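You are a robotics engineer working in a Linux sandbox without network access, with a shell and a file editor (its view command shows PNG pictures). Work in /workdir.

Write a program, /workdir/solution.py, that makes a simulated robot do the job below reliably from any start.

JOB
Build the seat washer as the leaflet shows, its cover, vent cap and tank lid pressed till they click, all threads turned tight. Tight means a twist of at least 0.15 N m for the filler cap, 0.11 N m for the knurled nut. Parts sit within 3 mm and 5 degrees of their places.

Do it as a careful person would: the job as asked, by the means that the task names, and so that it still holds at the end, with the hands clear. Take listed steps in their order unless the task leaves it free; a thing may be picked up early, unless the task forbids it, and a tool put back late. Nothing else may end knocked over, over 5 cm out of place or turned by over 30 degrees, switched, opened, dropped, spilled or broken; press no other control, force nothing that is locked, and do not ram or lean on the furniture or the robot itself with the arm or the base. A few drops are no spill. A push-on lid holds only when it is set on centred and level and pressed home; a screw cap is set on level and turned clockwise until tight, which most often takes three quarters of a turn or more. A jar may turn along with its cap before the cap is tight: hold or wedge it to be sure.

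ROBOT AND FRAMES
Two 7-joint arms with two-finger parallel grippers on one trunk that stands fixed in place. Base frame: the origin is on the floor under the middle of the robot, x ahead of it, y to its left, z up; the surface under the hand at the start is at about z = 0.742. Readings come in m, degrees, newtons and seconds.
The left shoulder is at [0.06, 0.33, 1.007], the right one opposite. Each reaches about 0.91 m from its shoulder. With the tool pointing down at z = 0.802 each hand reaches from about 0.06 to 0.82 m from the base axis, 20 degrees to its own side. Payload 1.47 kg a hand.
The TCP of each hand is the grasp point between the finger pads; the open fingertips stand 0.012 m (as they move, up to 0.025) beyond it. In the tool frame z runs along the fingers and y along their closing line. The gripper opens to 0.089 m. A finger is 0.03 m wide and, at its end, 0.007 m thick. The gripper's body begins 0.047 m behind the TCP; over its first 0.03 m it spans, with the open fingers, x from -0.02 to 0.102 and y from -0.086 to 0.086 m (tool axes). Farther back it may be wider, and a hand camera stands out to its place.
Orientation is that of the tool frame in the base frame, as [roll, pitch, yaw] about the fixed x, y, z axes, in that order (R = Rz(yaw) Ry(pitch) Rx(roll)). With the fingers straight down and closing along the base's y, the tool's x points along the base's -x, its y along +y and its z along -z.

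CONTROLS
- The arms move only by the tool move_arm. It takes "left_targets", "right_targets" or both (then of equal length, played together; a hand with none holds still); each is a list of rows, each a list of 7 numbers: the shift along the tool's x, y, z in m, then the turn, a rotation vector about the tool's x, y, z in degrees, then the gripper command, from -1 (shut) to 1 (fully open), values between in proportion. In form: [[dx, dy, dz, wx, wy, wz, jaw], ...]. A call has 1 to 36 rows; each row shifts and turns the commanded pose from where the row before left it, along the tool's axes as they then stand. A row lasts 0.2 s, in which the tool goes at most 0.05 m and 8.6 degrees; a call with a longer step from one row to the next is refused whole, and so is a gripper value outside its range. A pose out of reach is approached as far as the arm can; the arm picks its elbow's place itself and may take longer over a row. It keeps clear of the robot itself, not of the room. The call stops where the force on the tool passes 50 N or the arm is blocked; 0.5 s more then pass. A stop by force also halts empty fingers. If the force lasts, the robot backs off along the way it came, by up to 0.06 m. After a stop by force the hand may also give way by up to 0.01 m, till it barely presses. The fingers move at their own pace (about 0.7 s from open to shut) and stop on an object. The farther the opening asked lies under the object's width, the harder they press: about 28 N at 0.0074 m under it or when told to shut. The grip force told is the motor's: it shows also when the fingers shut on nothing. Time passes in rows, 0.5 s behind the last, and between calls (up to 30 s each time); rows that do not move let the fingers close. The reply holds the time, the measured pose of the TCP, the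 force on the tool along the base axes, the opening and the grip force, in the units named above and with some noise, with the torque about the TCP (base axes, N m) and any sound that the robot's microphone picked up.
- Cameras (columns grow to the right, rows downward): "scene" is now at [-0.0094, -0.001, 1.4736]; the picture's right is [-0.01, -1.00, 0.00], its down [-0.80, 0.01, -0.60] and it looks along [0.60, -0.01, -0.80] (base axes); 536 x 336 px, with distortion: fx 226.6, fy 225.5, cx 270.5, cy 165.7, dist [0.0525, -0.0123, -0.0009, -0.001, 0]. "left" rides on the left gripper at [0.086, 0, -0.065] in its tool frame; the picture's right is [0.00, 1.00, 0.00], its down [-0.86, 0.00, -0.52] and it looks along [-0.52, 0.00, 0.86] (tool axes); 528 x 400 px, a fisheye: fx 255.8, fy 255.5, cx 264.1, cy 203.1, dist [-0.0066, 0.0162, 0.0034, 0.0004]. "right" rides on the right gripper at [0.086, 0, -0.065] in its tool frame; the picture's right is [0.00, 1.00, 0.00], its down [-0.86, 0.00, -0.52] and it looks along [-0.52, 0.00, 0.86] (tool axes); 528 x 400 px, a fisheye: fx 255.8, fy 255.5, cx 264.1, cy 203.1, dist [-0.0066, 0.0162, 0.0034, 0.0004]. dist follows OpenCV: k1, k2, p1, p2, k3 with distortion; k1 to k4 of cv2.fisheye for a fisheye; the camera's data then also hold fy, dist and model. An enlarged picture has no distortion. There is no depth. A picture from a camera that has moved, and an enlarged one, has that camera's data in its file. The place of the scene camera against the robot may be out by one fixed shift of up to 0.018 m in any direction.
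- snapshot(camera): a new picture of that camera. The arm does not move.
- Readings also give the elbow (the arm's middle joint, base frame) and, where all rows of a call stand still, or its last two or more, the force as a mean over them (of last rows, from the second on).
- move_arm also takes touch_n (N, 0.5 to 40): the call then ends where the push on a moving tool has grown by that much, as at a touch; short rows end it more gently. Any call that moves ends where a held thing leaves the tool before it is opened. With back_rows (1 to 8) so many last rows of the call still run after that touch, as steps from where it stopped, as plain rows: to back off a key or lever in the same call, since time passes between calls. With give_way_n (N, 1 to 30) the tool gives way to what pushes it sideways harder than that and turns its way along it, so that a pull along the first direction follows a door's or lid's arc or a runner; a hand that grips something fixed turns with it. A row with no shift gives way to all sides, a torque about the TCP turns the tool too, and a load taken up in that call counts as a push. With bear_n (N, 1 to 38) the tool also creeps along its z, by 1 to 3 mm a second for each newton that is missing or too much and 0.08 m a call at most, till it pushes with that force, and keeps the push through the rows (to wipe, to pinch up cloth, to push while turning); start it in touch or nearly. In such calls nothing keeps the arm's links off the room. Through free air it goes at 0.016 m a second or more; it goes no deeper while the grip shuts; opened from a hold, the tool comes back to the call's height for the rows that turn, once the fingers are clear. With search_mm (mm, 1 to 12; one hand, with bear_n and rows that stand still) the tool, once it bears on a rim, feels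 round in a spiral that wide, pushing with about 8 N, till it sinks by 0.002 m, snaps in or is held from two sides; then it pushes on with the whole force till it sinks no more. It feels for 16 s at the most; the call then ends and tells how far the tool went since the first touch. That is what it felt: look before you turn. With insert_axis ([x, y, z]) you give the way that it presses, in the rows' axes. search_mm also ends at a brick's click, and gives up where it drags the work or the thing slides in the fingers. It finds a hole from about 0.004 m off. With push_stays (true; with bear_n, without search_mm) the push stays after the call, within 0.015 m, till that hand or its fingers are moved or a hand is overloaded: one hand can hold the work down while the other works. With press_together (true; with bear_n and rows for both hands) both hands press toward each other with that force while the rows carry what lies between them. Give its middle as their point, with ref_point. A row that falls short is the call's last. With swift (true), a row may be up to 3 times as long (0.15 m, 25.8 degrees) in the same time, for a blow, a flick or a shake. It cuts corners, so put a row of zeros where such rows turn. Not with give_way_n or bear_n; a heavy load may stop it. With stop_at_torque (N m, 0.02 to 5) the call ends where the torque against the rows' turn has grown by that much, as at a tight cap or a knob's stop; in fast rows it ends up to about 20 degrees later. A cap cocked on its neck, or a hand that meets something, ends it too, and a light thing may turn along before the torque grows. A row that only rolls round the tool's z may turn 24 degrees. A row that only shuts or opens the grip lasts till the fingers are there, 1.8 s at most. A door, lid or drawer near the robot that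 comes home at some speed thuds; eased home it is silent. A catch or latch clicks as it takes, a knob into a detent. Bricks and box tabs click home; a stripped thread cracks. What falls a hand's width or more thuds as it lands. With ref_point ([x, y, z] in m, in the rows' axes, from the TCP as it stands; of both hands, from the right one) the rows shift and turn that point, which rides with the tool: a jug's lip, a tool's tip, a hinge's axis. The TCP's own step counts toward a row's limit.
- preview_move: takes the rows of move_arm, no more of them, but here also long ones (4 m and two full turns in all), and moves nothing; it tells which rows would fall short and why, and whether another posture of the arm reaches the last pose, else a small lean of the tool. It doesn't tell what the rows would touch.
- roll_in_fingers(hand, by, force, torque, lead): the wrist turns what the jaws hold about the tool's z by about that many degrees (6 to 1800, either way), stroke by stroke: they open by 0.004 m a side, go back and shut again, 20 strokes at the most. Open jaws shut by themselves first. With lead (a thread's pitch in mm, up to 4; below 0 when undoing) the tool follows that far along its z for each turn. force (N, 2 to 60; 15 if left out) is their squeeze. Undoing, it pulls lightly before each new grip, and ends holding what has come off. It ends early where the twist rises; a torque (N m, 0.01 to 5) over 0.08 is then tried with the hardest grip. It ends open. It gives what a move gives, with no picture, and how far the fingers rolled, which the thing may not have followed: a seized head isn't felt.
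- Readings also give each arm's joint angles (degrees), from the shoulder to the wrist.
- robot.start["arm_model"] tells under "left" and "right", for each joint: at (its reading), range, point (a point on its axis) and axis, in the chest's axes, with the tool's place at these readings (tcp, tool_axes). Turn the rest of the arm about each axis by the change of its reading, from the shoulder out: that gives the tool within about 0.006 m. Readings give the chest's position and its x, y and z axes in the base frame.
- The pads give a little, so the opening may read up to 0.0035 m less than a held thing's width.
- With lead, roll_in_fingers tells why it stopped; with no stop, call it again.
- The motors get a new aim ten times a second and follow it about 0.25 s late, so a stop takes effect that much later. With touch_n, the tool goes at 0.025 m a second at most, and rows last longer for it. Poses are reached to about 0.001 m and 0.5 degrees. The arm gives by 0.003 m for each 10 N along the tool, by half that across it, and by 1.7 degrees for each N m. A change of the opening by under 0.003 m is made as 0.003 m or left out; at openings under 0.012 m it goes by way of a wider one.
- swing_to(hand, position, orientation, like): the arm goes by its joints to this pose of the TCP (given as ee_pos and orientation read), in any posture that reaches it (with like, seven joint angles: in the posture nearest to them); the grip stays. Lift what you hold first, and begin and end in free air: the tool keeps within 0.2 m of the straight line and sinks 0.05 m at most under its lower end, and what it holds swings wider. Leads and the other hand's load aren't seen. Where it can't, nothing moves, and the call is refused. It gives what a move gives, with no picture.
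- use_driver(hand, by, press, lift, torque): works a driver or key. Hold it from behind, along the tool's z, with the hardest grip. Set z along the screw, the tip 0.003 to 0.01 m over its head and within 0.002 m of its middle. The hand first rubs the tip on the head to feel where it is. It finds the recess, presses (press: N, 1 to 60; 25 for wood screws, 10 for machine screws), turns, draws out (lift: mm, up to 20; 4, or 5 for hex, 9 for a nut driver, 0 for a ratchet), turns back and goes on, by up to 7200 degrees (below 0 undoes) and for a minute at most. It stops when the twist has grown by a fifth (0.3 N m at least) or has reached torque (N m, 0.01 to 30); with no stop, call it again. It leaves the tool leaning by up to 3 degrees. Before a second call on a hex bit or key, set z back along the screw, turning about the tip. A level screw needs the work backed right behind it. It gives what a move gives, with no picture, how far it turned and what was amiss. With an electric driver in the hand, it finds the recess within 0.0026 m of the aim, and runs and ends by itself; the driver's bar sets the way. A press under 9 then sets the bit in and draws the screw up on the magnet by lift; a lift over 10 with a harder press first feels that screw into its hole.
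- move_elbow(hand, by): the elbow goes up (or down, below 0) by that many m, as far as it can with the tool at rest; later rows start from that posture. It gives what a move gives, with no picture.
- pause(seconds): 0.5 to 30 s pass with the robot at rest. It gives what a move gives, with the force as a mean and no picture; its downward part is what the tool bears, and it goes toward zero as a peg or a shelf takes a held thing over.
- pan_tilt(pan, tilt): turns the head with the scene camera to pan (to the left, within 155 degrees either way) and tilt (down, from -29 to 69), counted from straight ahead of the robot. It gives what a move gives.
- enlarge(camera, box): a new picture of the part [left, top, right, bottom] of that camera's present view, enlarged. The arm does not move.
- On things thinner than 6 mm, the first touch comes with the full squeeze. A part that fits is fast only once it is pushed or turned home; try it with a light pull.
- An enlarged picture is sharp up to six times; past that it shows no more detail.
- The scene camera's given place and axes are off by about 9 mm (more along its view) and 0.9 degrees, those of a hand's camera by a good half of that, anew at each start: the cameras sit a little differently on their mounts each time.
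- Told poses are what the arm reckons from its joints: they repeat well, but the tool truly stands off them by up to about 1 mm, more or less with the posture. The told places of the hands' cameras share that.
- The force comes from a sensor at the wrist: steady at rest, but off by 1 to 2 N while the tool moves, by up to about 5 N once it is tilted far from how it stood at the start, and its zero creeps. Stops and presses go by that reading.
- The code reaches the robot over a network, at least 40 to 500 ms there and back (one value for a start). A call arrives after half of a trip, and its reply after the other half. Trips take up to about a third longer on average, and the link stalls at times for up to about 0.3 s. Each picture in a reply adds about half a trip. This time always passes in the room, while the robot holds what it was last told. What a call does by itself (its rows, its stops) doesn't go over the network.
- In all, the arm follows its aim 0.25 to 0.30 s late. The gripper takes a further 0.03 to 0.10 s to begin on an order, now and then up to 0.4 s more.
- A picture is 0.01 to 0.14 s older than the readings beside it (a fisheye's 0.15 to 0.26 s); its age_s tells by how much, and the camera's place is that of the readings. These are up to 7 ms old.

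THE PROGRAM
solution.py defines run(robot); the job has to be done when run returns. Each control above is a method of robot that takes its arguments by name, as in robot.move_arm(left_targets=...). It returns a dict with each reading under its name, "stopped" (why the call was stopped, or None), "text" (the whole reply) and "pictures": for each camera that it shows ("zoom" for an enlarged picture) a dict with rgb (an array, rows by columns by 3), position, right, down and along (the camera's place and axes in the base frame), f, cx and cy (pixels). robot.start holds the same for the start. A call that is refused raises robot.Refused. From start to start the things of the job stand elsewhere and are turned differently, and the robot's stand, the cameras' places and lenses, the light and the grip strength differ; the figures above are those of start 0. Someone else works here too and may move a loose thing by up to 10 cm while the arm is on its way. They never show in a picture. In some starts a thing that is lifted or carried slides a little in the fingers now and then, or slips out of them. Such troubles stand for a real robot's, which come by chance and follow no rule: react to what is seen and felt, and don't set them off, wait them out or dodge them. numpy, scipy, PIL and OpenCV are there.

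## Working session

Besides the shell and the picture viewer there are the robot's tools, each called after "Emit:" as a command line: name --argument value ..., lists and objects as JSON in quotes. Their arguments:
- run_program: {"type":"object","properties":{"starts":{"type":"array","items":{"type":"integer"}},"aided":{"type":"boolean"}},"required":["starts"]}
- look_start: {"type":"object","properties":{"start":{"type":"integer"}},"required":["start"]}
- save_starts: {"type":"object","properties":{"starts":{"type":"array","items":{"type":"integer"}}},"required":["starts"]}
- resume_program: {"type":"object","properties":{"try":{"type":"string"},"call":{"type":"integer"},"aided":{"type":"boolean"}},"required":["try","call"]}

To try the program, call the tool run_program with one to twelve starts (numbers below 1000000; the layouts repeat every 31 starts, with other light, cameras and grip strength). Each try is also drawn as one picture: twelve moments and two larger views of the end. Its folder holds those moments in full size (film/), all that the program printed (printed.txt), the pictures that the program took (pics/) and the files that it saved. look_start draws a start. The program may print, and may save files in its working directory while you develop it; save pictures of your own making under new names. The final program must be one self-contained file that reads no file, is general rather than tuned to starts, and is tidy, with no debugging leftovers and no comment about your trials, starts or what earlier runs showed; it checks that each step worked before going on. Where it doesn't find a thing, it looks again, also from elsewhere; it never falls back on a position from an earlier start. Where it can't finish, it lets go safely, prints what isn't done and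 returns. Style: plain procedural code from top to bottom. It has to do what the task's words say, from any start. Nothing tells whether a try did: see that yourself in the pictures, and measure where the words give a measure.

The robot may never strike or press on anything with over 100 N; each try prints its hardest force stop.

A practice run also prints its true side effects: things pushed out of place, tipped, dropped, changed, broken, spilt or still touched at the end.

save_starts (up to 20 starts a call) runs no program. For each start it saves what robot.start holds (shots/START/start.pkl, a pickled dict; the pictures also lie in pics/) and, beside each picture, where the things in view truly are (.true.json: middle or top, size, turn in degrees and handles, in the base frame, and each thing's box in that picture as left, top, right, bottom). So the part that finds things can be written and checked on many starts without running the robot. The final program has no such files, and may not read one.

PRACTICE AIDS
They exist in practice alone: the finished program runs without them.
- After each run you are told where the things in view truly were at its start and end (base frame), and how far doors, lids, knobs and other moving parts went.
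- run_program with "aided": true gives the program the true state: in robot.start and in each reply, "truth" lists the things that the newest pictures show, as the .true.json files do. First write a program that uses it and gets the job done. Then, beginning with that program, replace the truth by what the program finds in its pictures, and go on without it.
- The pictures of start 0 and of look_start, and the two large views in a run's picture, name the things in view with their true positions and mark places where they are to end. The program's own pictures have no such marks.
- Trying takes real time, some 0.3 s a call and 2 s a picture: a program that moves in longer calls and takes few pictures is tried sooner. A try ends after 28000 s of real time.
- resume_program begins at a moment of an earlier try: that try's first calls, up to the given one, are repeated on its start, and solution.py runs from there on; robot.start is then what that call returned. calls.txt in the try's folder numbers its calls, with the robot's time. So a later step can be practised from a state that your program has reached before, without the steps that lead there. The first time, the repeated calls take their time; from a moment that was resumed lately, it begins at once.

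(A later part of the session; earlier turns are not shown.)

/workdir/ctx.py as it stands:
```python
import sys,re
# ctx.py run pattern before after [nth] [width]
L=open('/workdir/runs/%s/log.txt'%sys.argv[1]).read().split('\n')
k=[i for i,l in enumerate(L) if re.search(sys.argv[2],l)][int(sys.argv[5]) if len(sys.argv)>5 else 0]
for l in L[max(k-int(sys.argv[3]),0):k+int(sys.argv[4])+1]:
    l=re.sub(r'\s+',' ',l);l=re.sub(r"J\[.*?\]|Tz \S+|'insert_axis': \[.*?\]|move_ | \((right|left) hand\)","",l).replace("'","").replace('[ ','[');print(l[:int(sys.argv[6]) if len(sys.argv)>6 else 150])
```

Emit:
run_program --starts '[124,125,128,129,130,133,134,136,138,141,146,149]'

```text
start 124: the program ran to its end; ended at 1090 s after 505 calls; force stops 0; side effects: none; picture: runs/045_start124/film.png
truly, at the start (base frame, m): washer base middle [0.586, -0.073, 0.766], turned -87.0 degrees; tank seal middle [0.382, -0.011, 0.746], turned -57.0 degrees; tank seal middle [0.521, 0.136, 0.746], turned -7.0 degrees; clean tank middle [0.648, 0.149, 0.799], turned 78.0 degrees; strainer middle [0.7, 0.02, 0.753], turned -45.0 degrees; waste tank middle [0.664, -0.361, 0.79], turned 71.0 degrees; float middle [0.462, -0.286, 0.751], turned -85.0 degrees; motor boot middle [0.453, 0.106, 0.76], turned 82.0 degrees; motor middle [0.463, -0.093, 0.782], turned 117.0 degrees; impeller middle [0.462, 0.031, 0.748], turned 106.0 degrees; foam filter middle [0.396, -0.238, 0.751], turned -7.0 degrees; brush nozzle middle [0.39, -0.122, 0.786], turned 82.0 degrees; filler cap middle [0.594, 0.249, 0.754], turned -25.0 degrees; tank lid middle [0.54, -0.373, 0.756], turned -117.0 degrees; knurled nut middle [0.415, 0.21, 0.748], turned 31.0 degrees; motor cover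 middle [0.458, -0.165, 0.794], turned -95.0 degrees
truly, at the end (base frame, m): washer base middle [0.586, -0.073, 0.766], turned -87.0 degrees; tank seal middle [0.58, 0.021, 0.77], turned -64.0 degrees; tank seal middle [0.591, -0.167, 0.77], turned -19.0 degrees; clean tank middle [0.581, 0.021, 0.832], turned 94.0 degrees; strainer middle [0.581, 0.021, 0.885], turned -27.0 degrees; waste tank middle [0.592, -0.167, 0.823], turned 93.0 degrees; float middle [0.592, -0.166, 0.85], turned 24.0 degrees; motor boot middle [0.587, -0.073, 0.784], turned 1.0 degrees; motor middle [0.587, -0.074, 0.811], turned 108.0 degrees; impeller middle [0.587, -0.073, 0.834], turned 158.0 degrees; foam filter middle [0.587, -0.073, 0.871], turned 69.0 degrees; brush nozzle middle [0.534, -0.076, 0.81], turned -88.0 degrees; filler cap middle [0.581, 0.021, 0.889], turned -3.0 degrees; tank lid middle [0.592, -0.167, 0.878], turned -87.0 degrees; knurled nut middle [0.587, -0.074, 0.846], turned 1.0 degrees; motor cover middle [0.586, -0.073, 0.818], turned -62.0 degrees
The seat washer is built.

start 125: the program ran to its end; ended at 1289 s after 565 calls; force stops 0; side effects: none; picture: runs/045_start125/film.png
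truly, at the start (base frame, m): washer base middle [0.703, -0.045, 0.766], turned -93.0 degrees; tank seal middle [0.696, -0.26, 0.746], turned -46.0 degrees; tank seal middle [0.672, 0.212, 0.746], turned -150.0 degrees; clean tank middle [0.774, 0.243, 0.799], turned -34.0 degrees; strainer middle [0.492, 0.095, 0.753], turned -175.0 degrees; waste tank middle [0.794, -0.286, 0.79], turned -12.0 degrees; float middle [0.543, -0.001, 0.751], turned 13.0 degrees; motor boot middle [0.6, 0.252, 0.76], turned -29.0 degrees; motor middle [0.522, 0.21, 0.782], turned -3.0 degrees; impeller middle [0.555, 0.132, 0.748], turned 80.0 degrees; foam filter middle [0.461, -0.373, 0.751], turned 125.0 degrees; brush nozzle middle [0.642, -0.233, 0.786], turned -100.0 degrees; filler cap middle [0.742, 0.143, 0.754], turned -9.0 degrees; tank lid middle [0.655, -0.342, 0.756], turned -114.0 degrees; knurled nut middle [0.586, 0.05, 0.748], turned -87.0 degrees; motor cover middle [0.506, -0.13, 0.771], turned -51.0 degrees
truly, at the end (base frame, m): washer base middle [0.704, -0.045, 0.766], turned -93.0 degrees; tank seal middle [0.707, 0.049, 0.77], turned 140.0 degrees; tank seal middle [0.699, -0.139, 0.77], turned -100.0 degrees; clean tank middle [0.708, 0.049, 0.832], turned -92.0 degrees; strainer middle [0.708, 0.049, 0.885], turned -161.0 degrees; waste tank middle [0.7, -0.138, 0.823], turned 87.0 degrees; float middle [0.7, -0.137, 0.85], turned 40.0 degrees; motor boot middle [0.703, -0.045, 0.784], turned -109.0 degrees; motor middle [0.703, -0.045, 0.811], turned 18.0 degrees; impeller middle [0.703, -0.044, 0.834], turned 103.0 degrees; foam filter middle [0.704, -0.044, 0.871], turned -30.0 degrees; brush nozzle middle [0.651, -0.042, 0.81], turned -93.0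 degrees; filler cap middle [0.708, 0.049, 0.889], turned 6.0 degrees; tank lid middle [0.7, -0.138, 0.878], turned -93.0 degrees; knurled nut middle [0.703, -0.045, 0.846], turned -71.0 degrees; motor cover middle [0.704, -0.045, 0.818], turned 163.0 degrees
The seat washer is built.

start 128: the program ran to its end; ended at 1150 s after 526 calls; force stops 0; side effects: none; picture: runs/045_start128/film.png
truly, at the start (base frame, m): washer base middle [0.645, -0.04, 0.766], turned -90.0 degrees; tank seal middle [0.755, 0.02, 0.746], turned 50.0 degrees; tank seal middle [0.721, 0.158, 0.746], turned -119.0 degrees; clean tank middle [0.478, 0.303, 0.799], turned -112.0 degrees; strainer middle [0.661, 0.133, 0.753], turned -41.0 degrees; waste tank middle [0.778, -0.291, 0.79], turned -111.0 degrees; float middle [0.59, -0.225, 0.751], turned 144.0 degrees; motor boot middle [0.57, 0.191, 0.76], turned -127.0 degrees; motor middle [0.541, 0.041, 0.782], turned -100.0 degrees; impeller middle [0.478, 0.038, 0.748], turned 166.0 degrees; foam filter middle [0.512, -0.076, 0.751], turned 139.0 degrees; brush nozzle middle [0.757, -0.136, 0.786], turned -107.0 degrees; filler cap middle [0.726, 0.239, 0.754], turned 103.0 degrees; tank lid middle [0.599, -0.304, 0.756], turned -107.0 degrees; knurled nut middle [0.459, 0.16, 0.748], turned -23.0 degrees; motor cover middle [0.477, -0.171, 0.771], turned -165.0 degrees
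truly, at the end (base frame, m): washer base middle [0.645, -0.04, 0.766], turned -90.0 degrees; tank seal middle [0.645, -0.134, 0.77], turned 22.0 degrees; tank seal middle [0.645, 0.054, 0.77], turned 157.0 degrees; clean tank middle [0.646, 0.054, 0.832], turned -89.0 degrees; strainer middle [0.646, 0.055, 0.885], turned -57.0 degrees; waste tank middle [0.646, -0.133, 0.823], turned -90.0 degrees; float middle [0.646, -0.133, 0.85], turned -67.0 degrees; motor boot middle [0.646, -0.04, 0.784], turned -159.0 degrees; motor middle [0.646, -0.04, 0.811], turned -22.0 degrees; impeller middle [0.646, -0.039, 0.834], turned -159.0 degrees; foam filter middle [0.646, -0.04, 0.871], turned -178.0 degrees; brush nozzle middle [0.593, -0.04, 0.81], turned -90.0 degrees; filler cap middle [0.646, 0.054, 0.889], turned 121.0 degrees; tank lid middle [0.646, -0.133, 0.878], turned -90.0 degrees; knurled nut middle [0.646, -0.04, 0.846], turned 3.0 degrees; motor cover middle [0.645, -0.04, 0.818], turned 75.0 degrees
The seat washer is built.

start 129: the program ran to its end; ended at 1281 s after 607 calls; force stops 0; side effects: none; picture: runs/045_start129/film.png
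truly, at the start (base frame, m): washer base middle [0.688, -0.183, 0.766], turned -4.0 degrees; tank seal middle [0.549, 0.045, 0.746], turned 57.0 degrees; tank seal middle [0.665, 0.199, 0.746], turned 1.0 degrees; clean tank middle [0.618, 0.049, 0.799], turned -4.0 degrees; strainer middle [0.695, 0.012, 0.753], turned -21.0 degrees; waste tank middle [0.809, -0.367, 0.79], turned -177.0 degrees; float middle [0.48, -0.353, 0.751], turned -175.0 degrees; motor boot middle [0.518, 0.121, 0.76], turned 157.0 degrees; motor middle [0.495, 0.007, 0.782], turned -174.0 degrees; impeller middle [0.488, -0.061, 0.748], turned -147.0 degrees; foam filter middle [0.486, -0.143, 0.751], turned -69.0 degrees; brush nozzle middle [0.75, -0.041, 0.786], turned 83.0 degrees; filler cap middle [0.759, 0.098, 0.754], turned -156.0 degrees; tank lid middle [0.664, -0.385, 0.756], turned 11.0 degrees; knurled nut middle [0.754, 0.16, 0.748], turned -29.0 degrees; motor cover middle [0.536, -0.412, 0.771], turned -7.0 degrees
truly, at the end (base frame, m): washer base middle [0.688, -0.183, 0.766], turned -4.0 degrees; tank seal middle [0.594, -0.177, 0.77], turned -124.0 degrees; tank seal middle [0.782, -0.188, 0.77], turned 124.0 degrees; clean tank middle [0.595, -0.177, 0.832], turned -3.0 degrees; waste tank middle [0.783, -0.188, 0.823], turned 176.0 degrees; float middle [0.783, -0.188, 0.85], turned -178.0 degrees; motor boot middle [0.689, -0.183, 0.784], turned 107.0 degrees; motor middle [0.689, -0.183, 0.811], turned -169.0 degrees; impeller middle [0.689, -0.183, 0.834], turned -145.0 degrees; foam filter middle [0.688, -0.183, 0.871], turned -90.0 degrees; brush nozzle middle [0.685, -0.235, 0.81], turned 176.0 degrees; filler cap middle [0.595, -0.177, 0.889],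 turned 174.0 degrees; tank lid middle [0.783, -0.188, 0.878], turned -4.0 degrees; knurled nut middle [0.689, -0.183, 0.846], turned -146.0 degrees; motor cover middle [0.688, -0.183, 0.818], turned -124.0 degrees; vent cap middle [0.688, -0.183, 0.874], turned 154.0 degrees
second seal: the arm was stopped on its way
nut: it slipped out of the fingers
The seat washer is built.

start 130: the program ran to its end; ended at 1271 s after 524 calls; force stops 0; side effects: none; picture: runs/045_start130/film.png
truly, at the start (base frame, m): washer base middle [0.678, 0.074, 0.766], turned -92.0 degrees; tank seal middle [0.505, 0.205, 0.746], turned -68.0 degrees; tank seal middle [0.621, 0.274, 0.746], turned -178.0 degrees; clean tank middle [0.706, 0.325, 0.799], turned 60.0 degrees; strainer middle [0.545, 0.256, 0.753], turned -97.0 degrees; waste tank middle [0.821, -0.208, 0.79], turned 93.0 degrees; float middle [0.535, 0.07, 0.751], turned -8.0 degrees; motor boot middle [0.507, 0.138, 0.76], turned 111.0 degrees; motor middle [0.517, 0.32, 0.782], turned 86.0 degrees; impeller middle [0.541, 0.384, 0.748], turned -103.0 degrees; foam filter middle [0.56, -0.063, 0.751], turned 176.0 degrees; brush nozzle middle [0.811, -0.087, 0.786], turned -179.0 degrees; filler cap middle [0.802, 0.234, 0.754], turned -9.0 degrees; tank lid middle [0.667, -0.18, 0.756], turned 167.0 degrees; knurled nut middle [0.493, -0.1, 0.748], turned 122.0 degrees; motor cover middle [0.484, 0.007, 0.771], turned 179.0 degrees
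truly, at the end (base frame, m): washer base middle [0.679, 0.074, 0.766], turned -92.0 degrees; tank seal middle [0.675, -0.021, 0.77], turned -86.0 degrees; tank seal middle [0.682, 0.168, 0.77], turned -135.0 degrees; clean tank middle [0.683, 0.167, 0.832], turned 88.0 degrees; strainer middle [0.683, 0.168, 0.885], turned -129.0 degrees; waste tank middle [0.674, -0.02, 0.823], turned 88.0 degrees; float middle [0.675, -0.02, 0.85], turned 20.0 degrees; motor boot middle [0.679, 0.074, 0.784], turned 133.0 degrees; motor middle [0.68, 0.074, 0.811], turned 124.0 degrees; impeller middle [0.68, 0.074, 0.834], turned -20.0 degrees; foam filter middle [0.679, 0.073, 0.871], turned 158.0 degrees; brush nozzle middle [0.626, 0.076, 0.81], turned 88.0 degrees; filler cap middle [0.683, 0.167, 0.889], turned 7.0 degrees; tank lid middle [0.674, -0.02, 0.878], turned 88.0 degrees; knurled nut middle [0.68, 0.074, 0.846], turned -120.0 degrees; motor cover middle [0.679, 0.074, 0.818], turned 155.0 degrees
The seat washer is built.

start 133: the program ran to its end; ended at 1722 s after 713 calls; force stops 0; side effects: none; picture: runs/045_start133/film.png
truly, at the start (base frame, m): washer base middle [0.683, 0.057, 0.766], turned -89.0 degrees; tank seal middle [0.763, 0.334, 0.746], turned -25.0 degrees; tank seal middle [0.469, 0.214, 0.746], turned -154.0 degrees; clean tank middle [0.678, 0.329, 0.799], turned -83.0 degrees; strainer middle [0.796, 0.204, 0.753], turned 27.0 degrees; waste tank middle [0.74, -0.205, 0.79], turned 180.0 degrees; float middle [0.494, -0.133, 0.751], turned 13.0 degrees; motor boot middle [0.491, 0.083, 0.76], turned 174.0 degrees; motor middle [0.589, 0.343, 0.782], turned -83.0 degrees; impeller middle [0.816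, 0.012, 0.748], turned 99.0 degrees; foam filter middle [0.57, -0.124, 0.751], turned -106.0 degrees; brush nozzle middle [0.807, -0.129, 0.786], turned -67.0 degrees; filler cap middle [0.659, 0.248, 0.754], turned 44.0 degrees; tank lid middle [0.645, -0.261, 0.756], turned 12.0 degrees; knurled nut middle [0.571, 0.177, 0.748], turned 34.0 degrees; motor cover middle [0.524, -0.009, 0.771], turned -15.0 degrees
truly, at the end (base frame, m): washer base middle [0.683, 0.057, 0.766], turned -89.0 degrees; tank seal middle [0.681, 0.15, 0.77], turned 176.0 degrees; clean tank middle [0.681, 0.151, 0.832], turned 92.0 degrees; strainer middle [0.682, 0.15, 0.885], turned 52.0 degrees; waste tank middle [0.686, -0.037, 0.823], turned 91.0 degrees; float middle [0.686, -0.036, 0.85], turned 73.0 degrees; motor boot middle [0.684, 0.057, 0.784], turned 111.0 degrees; motor middle [0.684, 0.057, 0.811], turned -56.0 degrees; foam filter middle [0.684, 0.057, 0.871], turned -151.0 degrees; brush nozzle middle [0.632, 0.055, 0.81], turned -88.0 degrees; filler cap middle [0.681, 0.151, 0.889], turned -39.0 degrees; tank lid middle [0.686, -0.036, 0.88], turned -89.0 degrees; knurled nut middle [0.684, 0.057, 0.846], turned 12.0 degrees; motor cover middle [0.683, 0.057, 0.818], turned 151.0 degrees; vent cap middle [0.684, 0.057, 0.875], turned -143.0 degrees; dip tube middle [0.55, -0.35, 0.814], turned -90.0 degrees
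boot: it isn't where it was
motor: it slipped out of the fingers
clean: it slipped out of the fingers
clean: the fingers met something
clean: the fingers missed it
clean: it isn't where it was
The seat washer is built.

start 134: the program ran to its end; ended at 1216 s after 484 calls; force stops 0; side effects: sw cover on the floor; picture: runs/045_start134/film.png
truly, at the start (base frame, m): washer base middle [0.579, -0.074, 0.766], turned -89.0 degrees; tank seal middle [0.512, 0.181, 0.746], turned -40.0 degrees; tank seal middle [0.58, 0.214, 0.746], turned 66.0 degrees; clean tank middle [0.694, 0.227, 0.799], turned 59.0 degrees; strainer middle [0.519, 0.113, 0.753], turned -164.0 degrees; waste tank middle [0.703, -0.366, 0.79], turned 95.0 degrees; float middle [0.438, -0.23, 0.751], turned -24.0 degrees; motor boot middle [0.434, 0.179, 0.76], turned -20.0 degrees; motor middle [0.702, -0.021, 0.782], turned -161.0 degrees; impeller middle [0.426, 0.047, 0.748], turned -17.0 degrees; foam filter middle [0.711, -0.274, 0.751], turned 90.0 degrees; brush nozzle middle [0.435, -0.295, 0.786], turned -34.0 degrees; filler cap middle [0.634, 0.113, 0.754], turned -147.0 degrees; tank lid middle [0.546, -0.368, 0.756], turned -90.0 degrees; knurled nut middle [0.369, -0.21, 0.748], turned 8.0 degrees; motor cover middle [0.426, -0.095, 0.794], turned -94.0 degrees
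truly, at the end (base frame, m): washer base middle [0.579, -0.074, 0.766], turned -89.0 degrees; tank seal middle [0.578, 0.02, 0.77], turned -39.0 degrees; tank seal middle [0.58, -0.168, 0.77], turned 68.0 degrees; clean tank middle [0.694, 0.227, 0.799], turned 59.0 degrees; strainer middle [0.519, 0.113, 0.753], turned -164.0 degrees; waste tank middle [0.703, -0.366, 0.79], turned 95.0 degrees; float middle [0.438, -0.23, 0.751], turned -24.0 degrees; motor boot middle [0.579, -0.074, 0.784], turned -41.0 degrees; motor middle [0.58, -0.074, 0.811], turned 125.0 degrees; impeller middle [0.58, -0.074, 0.834], turned -16.0 degrees; foam filter middle [0.711, -0.274, 0.751], turned 90.0 degrees; brush nozzle middle [0.435, -0.295, 0.786], turned -34.0 degrees; filler cap middle [0.634, 0.113, 0.754], turned -147.0 degrees; tank lid middle [0.546, -0.368, 0.756], turned -90.0 degrees; knurled nut middle [0.58, -0.074, 0.846], turned 50.0 degrees; motor cover middle [0.85, -2.104, 0.028], turned 84.0 degrees
second seal: it isn't where it was
cover: it slipped out of the fingers
cover: it slipped out of the fingers
Giving up: the cover is nowhere to be seen.
Not done: cover, foam, vent, clean, strainer, cap, waste, float, lid, nozzle, the last check

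start 136: the program ran to its end; ended at 1336 s after 554 calls; force stops 0; side effects: none; picture: runs/045_start136/film.png
truly, at the start (base frame, m): washer base middle [0.667, -0.067, 0.766], turned 107.0 degrees; tank seal middle [0.436, 0.074, 0.746], turned -25.0 degrees; tank seal middle [0.606, 0.291, 0.746], turned -109.0 degrees; clean tank middle [0.709, 0.274, 0.799], turned 129.0 degrees; strainer middle [0.576, 0.148, 0.753], turned 42.0 degrees; waste tank middle [0.71, -0.32, 0.79], turned -90.0 degrees; motor boot middle [0.544, 0.242, 0.76], turned 64.0 degrees; motor middle [0.457, 0.255, 0.782], turned 5.0 degrees; impeller middle [0.464, 0.139, 0.748], turned -98.0 degrees; foam filter middle [0.515, -0.194, 0.751], turned -91.0 degrees; brush nozzle middle [0.431, -0.213, 0.786], turned 88.0 degrees; filler cap middle [0.725, 0.171, 0.754], turned -9.0 degrees; tank lid middle [0.554, -0.323, 0.756], turned 101.0 degrees; knurled nut middle [0.754, -0.256, 0.748], turned 112.0 degrees; motor cover middle [0.508, -0.036, 0.771], turned -85.0 degrees; vent cap middle [0.447, -0.321, 0.753], turned -161.0 degrees
truly, at the end (base frame, m): washer base middle [0.667, -0.067, 0.766], turned 107.0 degrees; tank seal middle [0.639, 0.023, 0.77], turned 50.0 degrees; tank seal middle [0.695, -0.157, 0.77], turned 84.0 degrees; clean tank middle [0.695, -0.157, 0.832], turned -72.0 degrees; strainer middle [0.695, -0.157, 0.885], turned 15.0 degrees; waste tank middle [0.639, 0.023, 0.823], turned -73.0 degrees; motor boot middle [0.668, -0.067, 0.784], turned 33.0 degrees; motor middle [0.668, -0.068, 0.811], turned 76.0 degrees; impeller middle [0.668, -0.067, 0.834], turned -38.0 degrees; foam filter middle [0.667, -0.067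, 0.871], turned -106.0 degrees; brush nozzle middle [0.717, -0.051, 0.81], turned 108.0 degrees; filler cap middle [0.695, -0.157, 0.889], turned -47.0 degrees; tank lid middle [0.639, 0.023, 0.88], turned 107.0 degrees; knurled nut middle [0.668, -0.068, 0.846], turned 39.0 degrees; motor cover middle [0.667, -0.067, 0.818], turned 122.0 degrees; vent cap middle [0.667, -0.067, 0.874], turned -114.0 degrees
waste: something has been moved
The seat washer is built.

start 138: the program ran to its end; ended at 1146 s after 547 calls; force stops 0; side effects: none; picture: runs/045_start138/film.png
truly, at the start (base frame, m): washer base middle [0.633, 0.058, 0.766], turned -90.0 degrees; tank seal middle [0.404, 0.344, 0.746], turned 32.0 degrees; tank seal middle [0.628, 0.326, 0.746], turned 140.0 degrees; clean tank middle [0.723, 0.324, 0.799], turned -63.0 degrees; strainer middle [0.501, 0.185, 0.753], turned 142.0 degrees; waste tank middle [0.784, -0.258, 0.79], turned 175.0 degrees; float middle [0.665, -0.199, 0.751], turned -99.0 degrees; motor boot middle [0.553, 0.319, 0.76], turned -171.0 degrees; motor middle [0.464, 0.258, 0.782], turned -80.0 degrees; impeller middle [0.513, 0.034, 0.748], turned 172.0 degrees; foam filter middle [0.756, -0.027, 0.751], turned -170.0 degrees; brush nozzle middle [0.695, -0.135, 0.791], turned 0.0 degrees; filler cap middle [0.574, 0.238, 0.754], turned 65.0 degrees; tank lid middle [0.56, -0.216, 0.756], turned -78.0 degrees; knurled nut middle [0.578, -0.132, 0.748], turned 125.0 degrees; motor cover middle [0.423, 0.067, 0.771], turned 101.0 degrees
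truly, at the end (base frame, m): washer base middle [0.633, 0.057, 0.766], turned -90.0 degrees; tank seal middle [0.633, -0.037, 0.77], turned -8.0 degrees; tank seal middle [0.634, 0.151, 0.77], turned -146.0 degrees; clean tank middle [0.634, 0.151, 0.832], turned -90.0 degrees; strainer middle [0.634, 0.152, 0.885], turned 97.0 degrees; waste tank middle [0.633, -0.037, 0.823], turned -90.0 degrees; float middle [0.633, -0.037, 0.85], turned -114.0 degrees; motor boot middle [0.634, 0.058, 0.784], turned -153.0 degrees; motor middle [0.634, 0.058, 0.811], turned -21.0 degrees; impeller middle [0.634, 0.058, 0.834], turned -144.0 degrees; foam filter middle [0.633, 0.058, 0.871], turned 161.0 degrees; brush nozzle middle [0.581, 0.058, 0.81], turned -90.0 degrees; filler cap middle [0.634, 0.151, 0.889], turned 145.0 degrees; tank lid middle [0.633, -0.037, 0.878], turned -90.0 degrees; knurled nut middle [0.634, 0.058, 0.846], turned -168.0 degrees; motor cover middle [0.633, 0.057, 0.818], turned -119.0 degrees
foam: it isn't where it was
The seat washer is built.

start 141: the program ran to its end; ended at 1060 s after 512 calls; force stops 0; side effects: none; picture: runs/045_start141/film.png
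truly, at the start (base frame, m): washer base middle [0.642, -0.123, 0.766], turned -91.0 degrees; tank seal middle [0.537, 0.048, 0.746], turned 156.0 degrees; tank seal middle [0.527, 0.167, 0.746], turned 29.0 degrees; clean tank middle [0.779, 0.16, 0.799], turned -21.0 degrees; strainer middle [0.765, -0.067, 0.753], turned 38.0 degrees; waste tank middle [0.704, -0.404, 0.79], turned -164.0 degrees; float middle [0.746, -0.306, 0.751], turned 131.0 degrees; motor boot middle [0.693, 0.113, 0.76], turned 9.0 degrees; motor middle [0.436, -0.166, 0.782], turned 174.0 degrees; impeller middle [0.607, 0.071, 0.748], turned -50.0 degrees; foam filter middle [0.442, -0.092, 0.751], turned -52.0 degrees; brush nozzle middle [0.608, -0.311, 0.786], turned 119.0 degrees; filler cap middle [0.463, 0.168, 0.754], turned 168.0 degrees; tank lid middle [0.479, -0.478, 0.756], turned 85.0 degrees; knurled nut middle [0.767, -0.146, 0.748], turned 166.0 degrees; motor cover middle [0.483, -0.262, 0.771], turned -44.0 degrees
truly, at the end (base frame, m): washer base middle [0.643, -0.123, 0.766], turned -91.0 degrees; tank seal middle [0.641, -0.217, 0.77], turned -159.0 degrees; tank seal middle [0.644, -0.029, 0.77], turned 25.0 degrees; clean tank middle [0.645, -0.029, 0.832], turned -90.0 degrees; strainer middle [0.645, -0.029, 0.885], turned 21.0 degrees; waste tank middle [0.641, -0.217, 0.823], turned -91.0 degrees; float middle [0.641, -0.217, 0.85], turned 157.0 degrees; motor boot middle [0.643, -0.123, 0.784], turned -24.0 degrees; motor middle [0.643, -0.123, 0.811], turned -49.0 degrees; impeller middle [0.643, -0.123, 0.834], turned -34.0 degrees; foam filter middle [0.643, -0.123, 0.871], turned -66.0 degrees; brush nozzle middle [0.591, -0.122, 0.81], turned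 89.0 degrees; filler cap middle [0.645, -0.029, 0.889], turned -114.0 degrees; tank lid middle [0.641, -0.217, 0.878], turned 89.0 degrees; motor cover middle [0.643, -0.123, 0.818], turned 165.0 degrees; vent cap middle [0.643, -0.123, 0.874], turned 124.0 degrees
The seat washer is built.

start 146: the program ran to its end; ended at 1114 s after 561 calls; force stops 0; side effects: none; picture: runs/045_start146/film.png
truly, at the start (base frame, m): washer base middle [0.695, -0.04, 0.766], turned -90.0 degrees; tank seal middle [0.623, 0.247, 0.746], turned 97.0 degrees; tank seal middle [0.496, 0.072, 0.746], turned 102.0 degrees; clean tank middle [0.733, 0.178, 0.799], turned 62.0 degrees; strainer middle [0.567, 0.202, 0.753], turned 86.0 degrees; waste tank middle [0.838, -0.353, 0.79], turned -129.0 degrees; float middle [0.478, -0.135, 0.751], turned -169.0 degrees; motor boot middle [0.488, 0.197, 0.76], turned -139.0 degrees; motor middle [0.61, 0.143, 0.782], turned 94.0 degrees; impeller middle [0.557, 0.076, 0.748], turned -87.0 degrees; foam filter middle [0.733, -0.319, 0.751], turned -175.0 degrees; brush nozzle middle [0.663, -0.231, 0.786], turned 101.0 degrees; filler cap middle [0.804, 0.053, 0.754], turned -173.0 degrees; tank lid middle [0.569, -0.349, 0.756], turned 110.0 degrees; knurled nut middle [0.511, -0.191, 0.748], turned 8.0 degrees; motor cover middle [0.553, -0.075, 0.771], turned -125.0 degrees
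truly, at the end (base frame, m): washer base middle [0.696, -0.04, 0.766], turned -90.0 degrees; tank seal middle [0.696, -0.134, 0.77], turned -148.0 degrees; tank seal middle [0.695, 0.055, 0.77], turned 59.0 degrees; clean tank middle [0.696, 0.054, 0.832], turned 91.0 degrees; strainer middle [0.696, 0.055, 0.885], turned 74.0 degrees; waste tank middle [0.696, -0.134, 0.823], turned -90.0 degrees; float middle [0.697, -0.134, 0.85], turned -112.0 degrees; motor boot middle [0.696, -0.04, 0.784], turned -151.0 degrees; motor middle [0.696, -0.04, 0.811], turned 126.0 degrees; impeller middle [0.696, -0.04, 0.834], turned 37.0 degrees; brush nozzle middle [0.643, -0.04, 0.81], turned 90.0 degrees; filler cap middle [0.696, 0.054, 0.889], turned 161.0 degrees; tank lid middle [0.696, -0.134, 0.878], turned 90.0 degrees; knurled nut middle [0.696, -0.04, 0.846], turned 102.0 degrees; motor cover middle [0.696, -0.04, 0.818], turned 105.0 degrees; vent cap middle [0.696, -0.04, 0.874], turned 62.0 degrees
The seat washer is built.

start 149: the program ran to its end; ended at 1572 s after 699 calls; force stops 0; side effects: none; picture: runs/045_start149/film.png
truly, at the start (base frame, m): washer base middle [0.645, -0.14, 0.766], turned -90.0 degrees; tank seal middle [0.522, 0.116, 0.746], turned -116.0 degrees; tank seal middle [0.689, 0.038, 0.746], turned 171.0 degrees; clean tank middle [0.614, 0.13, 0.799], turned -137.0 degrees; strainer middle [0.525, -0.166, 0.753], turned -39.0 degrees; waste tank middle [0.736, -0.388, 0.79], turned 88.0 degrees; float middle [0.588, -0.334, 0.751], turned -62.0 degrees; motor boot middle [0.456, 0.024, 0.76], turned -173.0 degrees; motor middle [0.532, -0.005, 0.782], turned -119.0 degrees; impeller middle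 [0.758, -0.157, 0.748], turned 169.0 degrees; foam filter middle [0.511, -0.32, 0.751], turned -99.0 degrees; brush nozzle middle [0.43, -0.319, 0.786], turned -75.0 degrees; filler cap middle [0.777, 0.031, 0.754], turned -66.0 degrees; tank lid middle [0.569, -0.437, 0.756], turned 161.0 degrees; knurled nut middle [0.441, -0.043, 0.748], turned 120.0 degrees; motor cover middle [0.5, -0.232, 0.771], turned 0.0 degrees
truly, at the end (base frame, m): washer base middle [0.646, -0.14, 0.766], turned -90.0 degrees; tank seal middle [0.646, -0.045, 0.77], turned 63.0 degrees; tank seal middle [0.646, -0.234, 0.77], turned 155.0 degrees; clean tank middle [0.646, -0.046, 0.832], turned -89.0 degrees; strainer middle [0.646, -0.045, 0.885], turned 22.0 degrees; waste tank middle [0.646, -0.234, 0.823], turned 90.0 degrees; float middle [0.646, -0.234, 0.85], turned 88.0 degrees; motor boot middle [0.646, -0.14, 0.784], turned 159.0 degrees; motor middle [0.647, -0.14, 0.811], turned -11.0 degrees; foam filter middle [0.646, -0.139, 0.871], turned -114.0 degrees; brush nozzle middle [0.594, -0.14, 0.81], turned 90.0 degrees; filler cap middle [0.646, -0.046, 0.889], turned -61.0 degrees; tank lid middle [0.646, -0.234, 0.878], turned 90.0 degrees; knurled nut middle [0.647, -0.14, 0.846], turned -172.0 degrees; motor cover middle [0.646, -0.14, 0.818], turned 150.0 degrees; vent cap middle [0.646, -0.14, 0.875], turned -35.0 degrees
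nozzle: it slipped out of the fingers
nozzle: it slipped out of the fingers
nozzle: it slipped out of the fingers
nozzle: it slipped out of the fingers
nozzle: it slipped out of the fingers
The seat washer is built.
```

```bash
cd /workdir && ls src && wc -l src/* && ls runs | tail -15 && python3 ctx.py 045_start134 '!!! cover' 25 25 0 190
```

```text
a_geometry.py
b_models.py
b_steps.py
c_vision.py
d_motion.py
e_looking.py
e_survey.py
f_planning.py
f_rescue.py
g_handling.py
h_threads.py
i_main.py
   126 src/a_geometry.py
   142 src/b_models.py
    23 src/b_steps.py
   192 src/c_vision.py
   242 src/d_motion.py
   150 src/e_looking.py
   342 src/e_survey.py
   184 src/f_planning.py
   165 src/f_rescue.py
   283 src/g_handling.py
   154 src/h_threads.py
    95 src/i_main.py
  2098 total
044_start71
044_start74
044_start82
045_start124
045_start125
045_start128
045_start129
045_start130
045_start133
045_start134
045_start136
045_start138
045_start141
045_start146
045_start149
#246 519s R 3 [578.3, -74.8, 872.1] F [-0.3, 0.1, -0.8]  g 29.6 0.1 
#247 520s R 4 [578.6, -74.4, 895.3] F [-0.4, 0.2, -0.9]  g 29.6 0.1 
#248 picture right
 washer 0.79 473 d[0.16 -0.07 1.91] r[0.08 0.12 0.02] [577.76 -72.78 743.91] tilt 0.1 yaw -89.4
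 sight motor 0 d[0. 0. 0.] r[-0. -0. -0.] [577.82 -72.81 772.11] tilt 0.1 yaw -91.3
 sight nut 0.95 d[-0.09 -0.26 -0.02] r[0.87 -0.57 -0. ] [578.58 -73.87 841.89] tilt 1.0 yaw 58.9
 seated nut 0.95 d[0.61 -0.96 -0.02] r[0.87 -0.57 -0. ]
#249 523s R 5 [578.9, -74.1, 992.2] F [-0.5, 0.1, -0.8]  g 29.6 0.1 
#250 526s swing R 0 [379.7, -499.7, 1041.9] F [-0.3, 0.4, -0.8]  g 29.6 0.1  
#251 527s L 3 [563.5, -61.6, 832.7] F [0.5, -0.4, 0.0]  g 55.7 0.1 
#252 529s L 5 [563.8, -61.7, 858.7] F [0.3, -0.7, -0.2]  g 55.7 0.0 
=== checkpoint cover call 252
#253 531s L 6 [564.5, -60.9, 992.1] F [0.7, -0.2, -0.1]  g 55.7 0.1 
PLAN cover final 7 right pinch 58 back 0 tilt 0 from [425. -93. 742.] roll -3 to [578. -73. 768.] roll 4
#254 538s swing L 0 [380.0, 500.1, 1042.0] F [0.5, -0.8, 0.0]  g 55.7 0.0  
#255 541s swing R 0 [425.5, -93.1, 992.0] F [-0.1, 0.1, -0.6]  g 29.6 0.0  
#256 542s R 3 [425.3, -93.2, 992.1] F [-0.2, -0.1, -0.5]  g 72.4 0.0 
#257 picture right
#258 545s R 5 [425.1, -93.8, 882.5] F [-0.5, 0.2, -0.6]  g 72.4 0.0 
#259 546s R 5 {touch_n: 5} [425.2, -93.5, 872.6] F [-0.3, 0.2, -0.9]  g 72.4 0.0 
#260 picture right
 sight cover 0.78 d[0.57 -0.36 1.16] r[0.26 -0.04 0. ] [425.52 -93.61 743.16] tilt 0.3 yaw -0.1
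#261 550s R 11 {touch_n: 5} [425.3, -94.0, 838.6] F [-0.3, 0.1, -0.6]  g 72.4 0.1  
#262 552s R 5 [425.3, -94.0, 838.8] F [-0.7, 0.1, -0.4]  g 57.6 25.2 
#263 554s R 5 [425.6, -93.8, 870.3] F [-0.3, -0.2, 1.8]  g 50.0 0.3 stopped in row 5: the held thing left the tool 
!!! cover: it slipped out of the fingers
#264 556s R 6 [425.2, -93.6, 991.5] F [-0.5, 0.4, -0.8]  g 50.0 0.0 
SEEK cover
#265 557s swing R 0 [377.8, -93.6, 1017.1] F [-0.6, 0.1, -0.6]  g 50.0 0.0  
#266 559s R 3 [378.3, -93.3, 1016.9] F [-0.3, 0.4, -0.9]  g 88.7 0.0 
#267 picture right
#268 561s swing R 0 [372.1, -3.0, 1016.1] F [-0.6, 0.6, -0.8]  g 88.7 0.0  
#269 562s R 3 [372.0, -3.3, 1016.3] F [-0.6, 0.7, -0.6]  g 88.7 0.0 
#270 picture right
#271 565s swing R 0 [468.0, -182.4, 1016.6] F [-0.2, 0.3, -0.7]  g 88.7 0.0  
#272 567s R 3 [468.0, -183.5, 1016.8] F [-0.3, 0.3, -0.8]  g 88.7 0.1 
#273 picture right
 search cover 3 0.68 [421.81 -89.32 742. ] tilt 0.0 yaw 0.0
#274 570s swing R 0 [373.2, -89.4, 1016.5] F [-0.4, 0.5, -0.7]  g 88.7 0.2  
#275 572s R 3 [373.1, -89.5, 1016.6] F [-0.2, 0.4, -0.9]  g 88.7 0.1 
#276 picture right
#277 573s swing R 0 [371.7, 0.6, 1016.0] F [-0.1, 0.1, -0.7]  g 88.7 0.0  
#278 575s R 3 [371.6, 0.6, 1016.2] F [-0.1, 0.3, -0.8]  g 88.7 0.2 
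#279 picture right
#280 576s swing R 0 [463.9, -179.9, 1016.8] F [-0.2, 0.3, -0.8]  g 88.7 0.0  
#281 578s R 3 [464.0, -179.4, 1016.8] F [-0.1, 0.3, -0.8]  g 88.7 0.1 
#282 picture right
 fallen cover [422. -89. 794.] 0.83 [421.08 -89.17 743.01] tilt 0.5 yaw 103.0
 sought cover [421.08 -89.17 742. ] tilt 0.0 yaw 103.0
PLAN cover final 7 right pinch 58 back 0 tilt 0 from [421. -89. 742.] roll -6 to [578. -73. 768.] roll 4
#283 602s swing R 0 [421.4, -88.7, 992.0] F [-0.4, -0.1, -0.9]  g 88.7 0.0  
```

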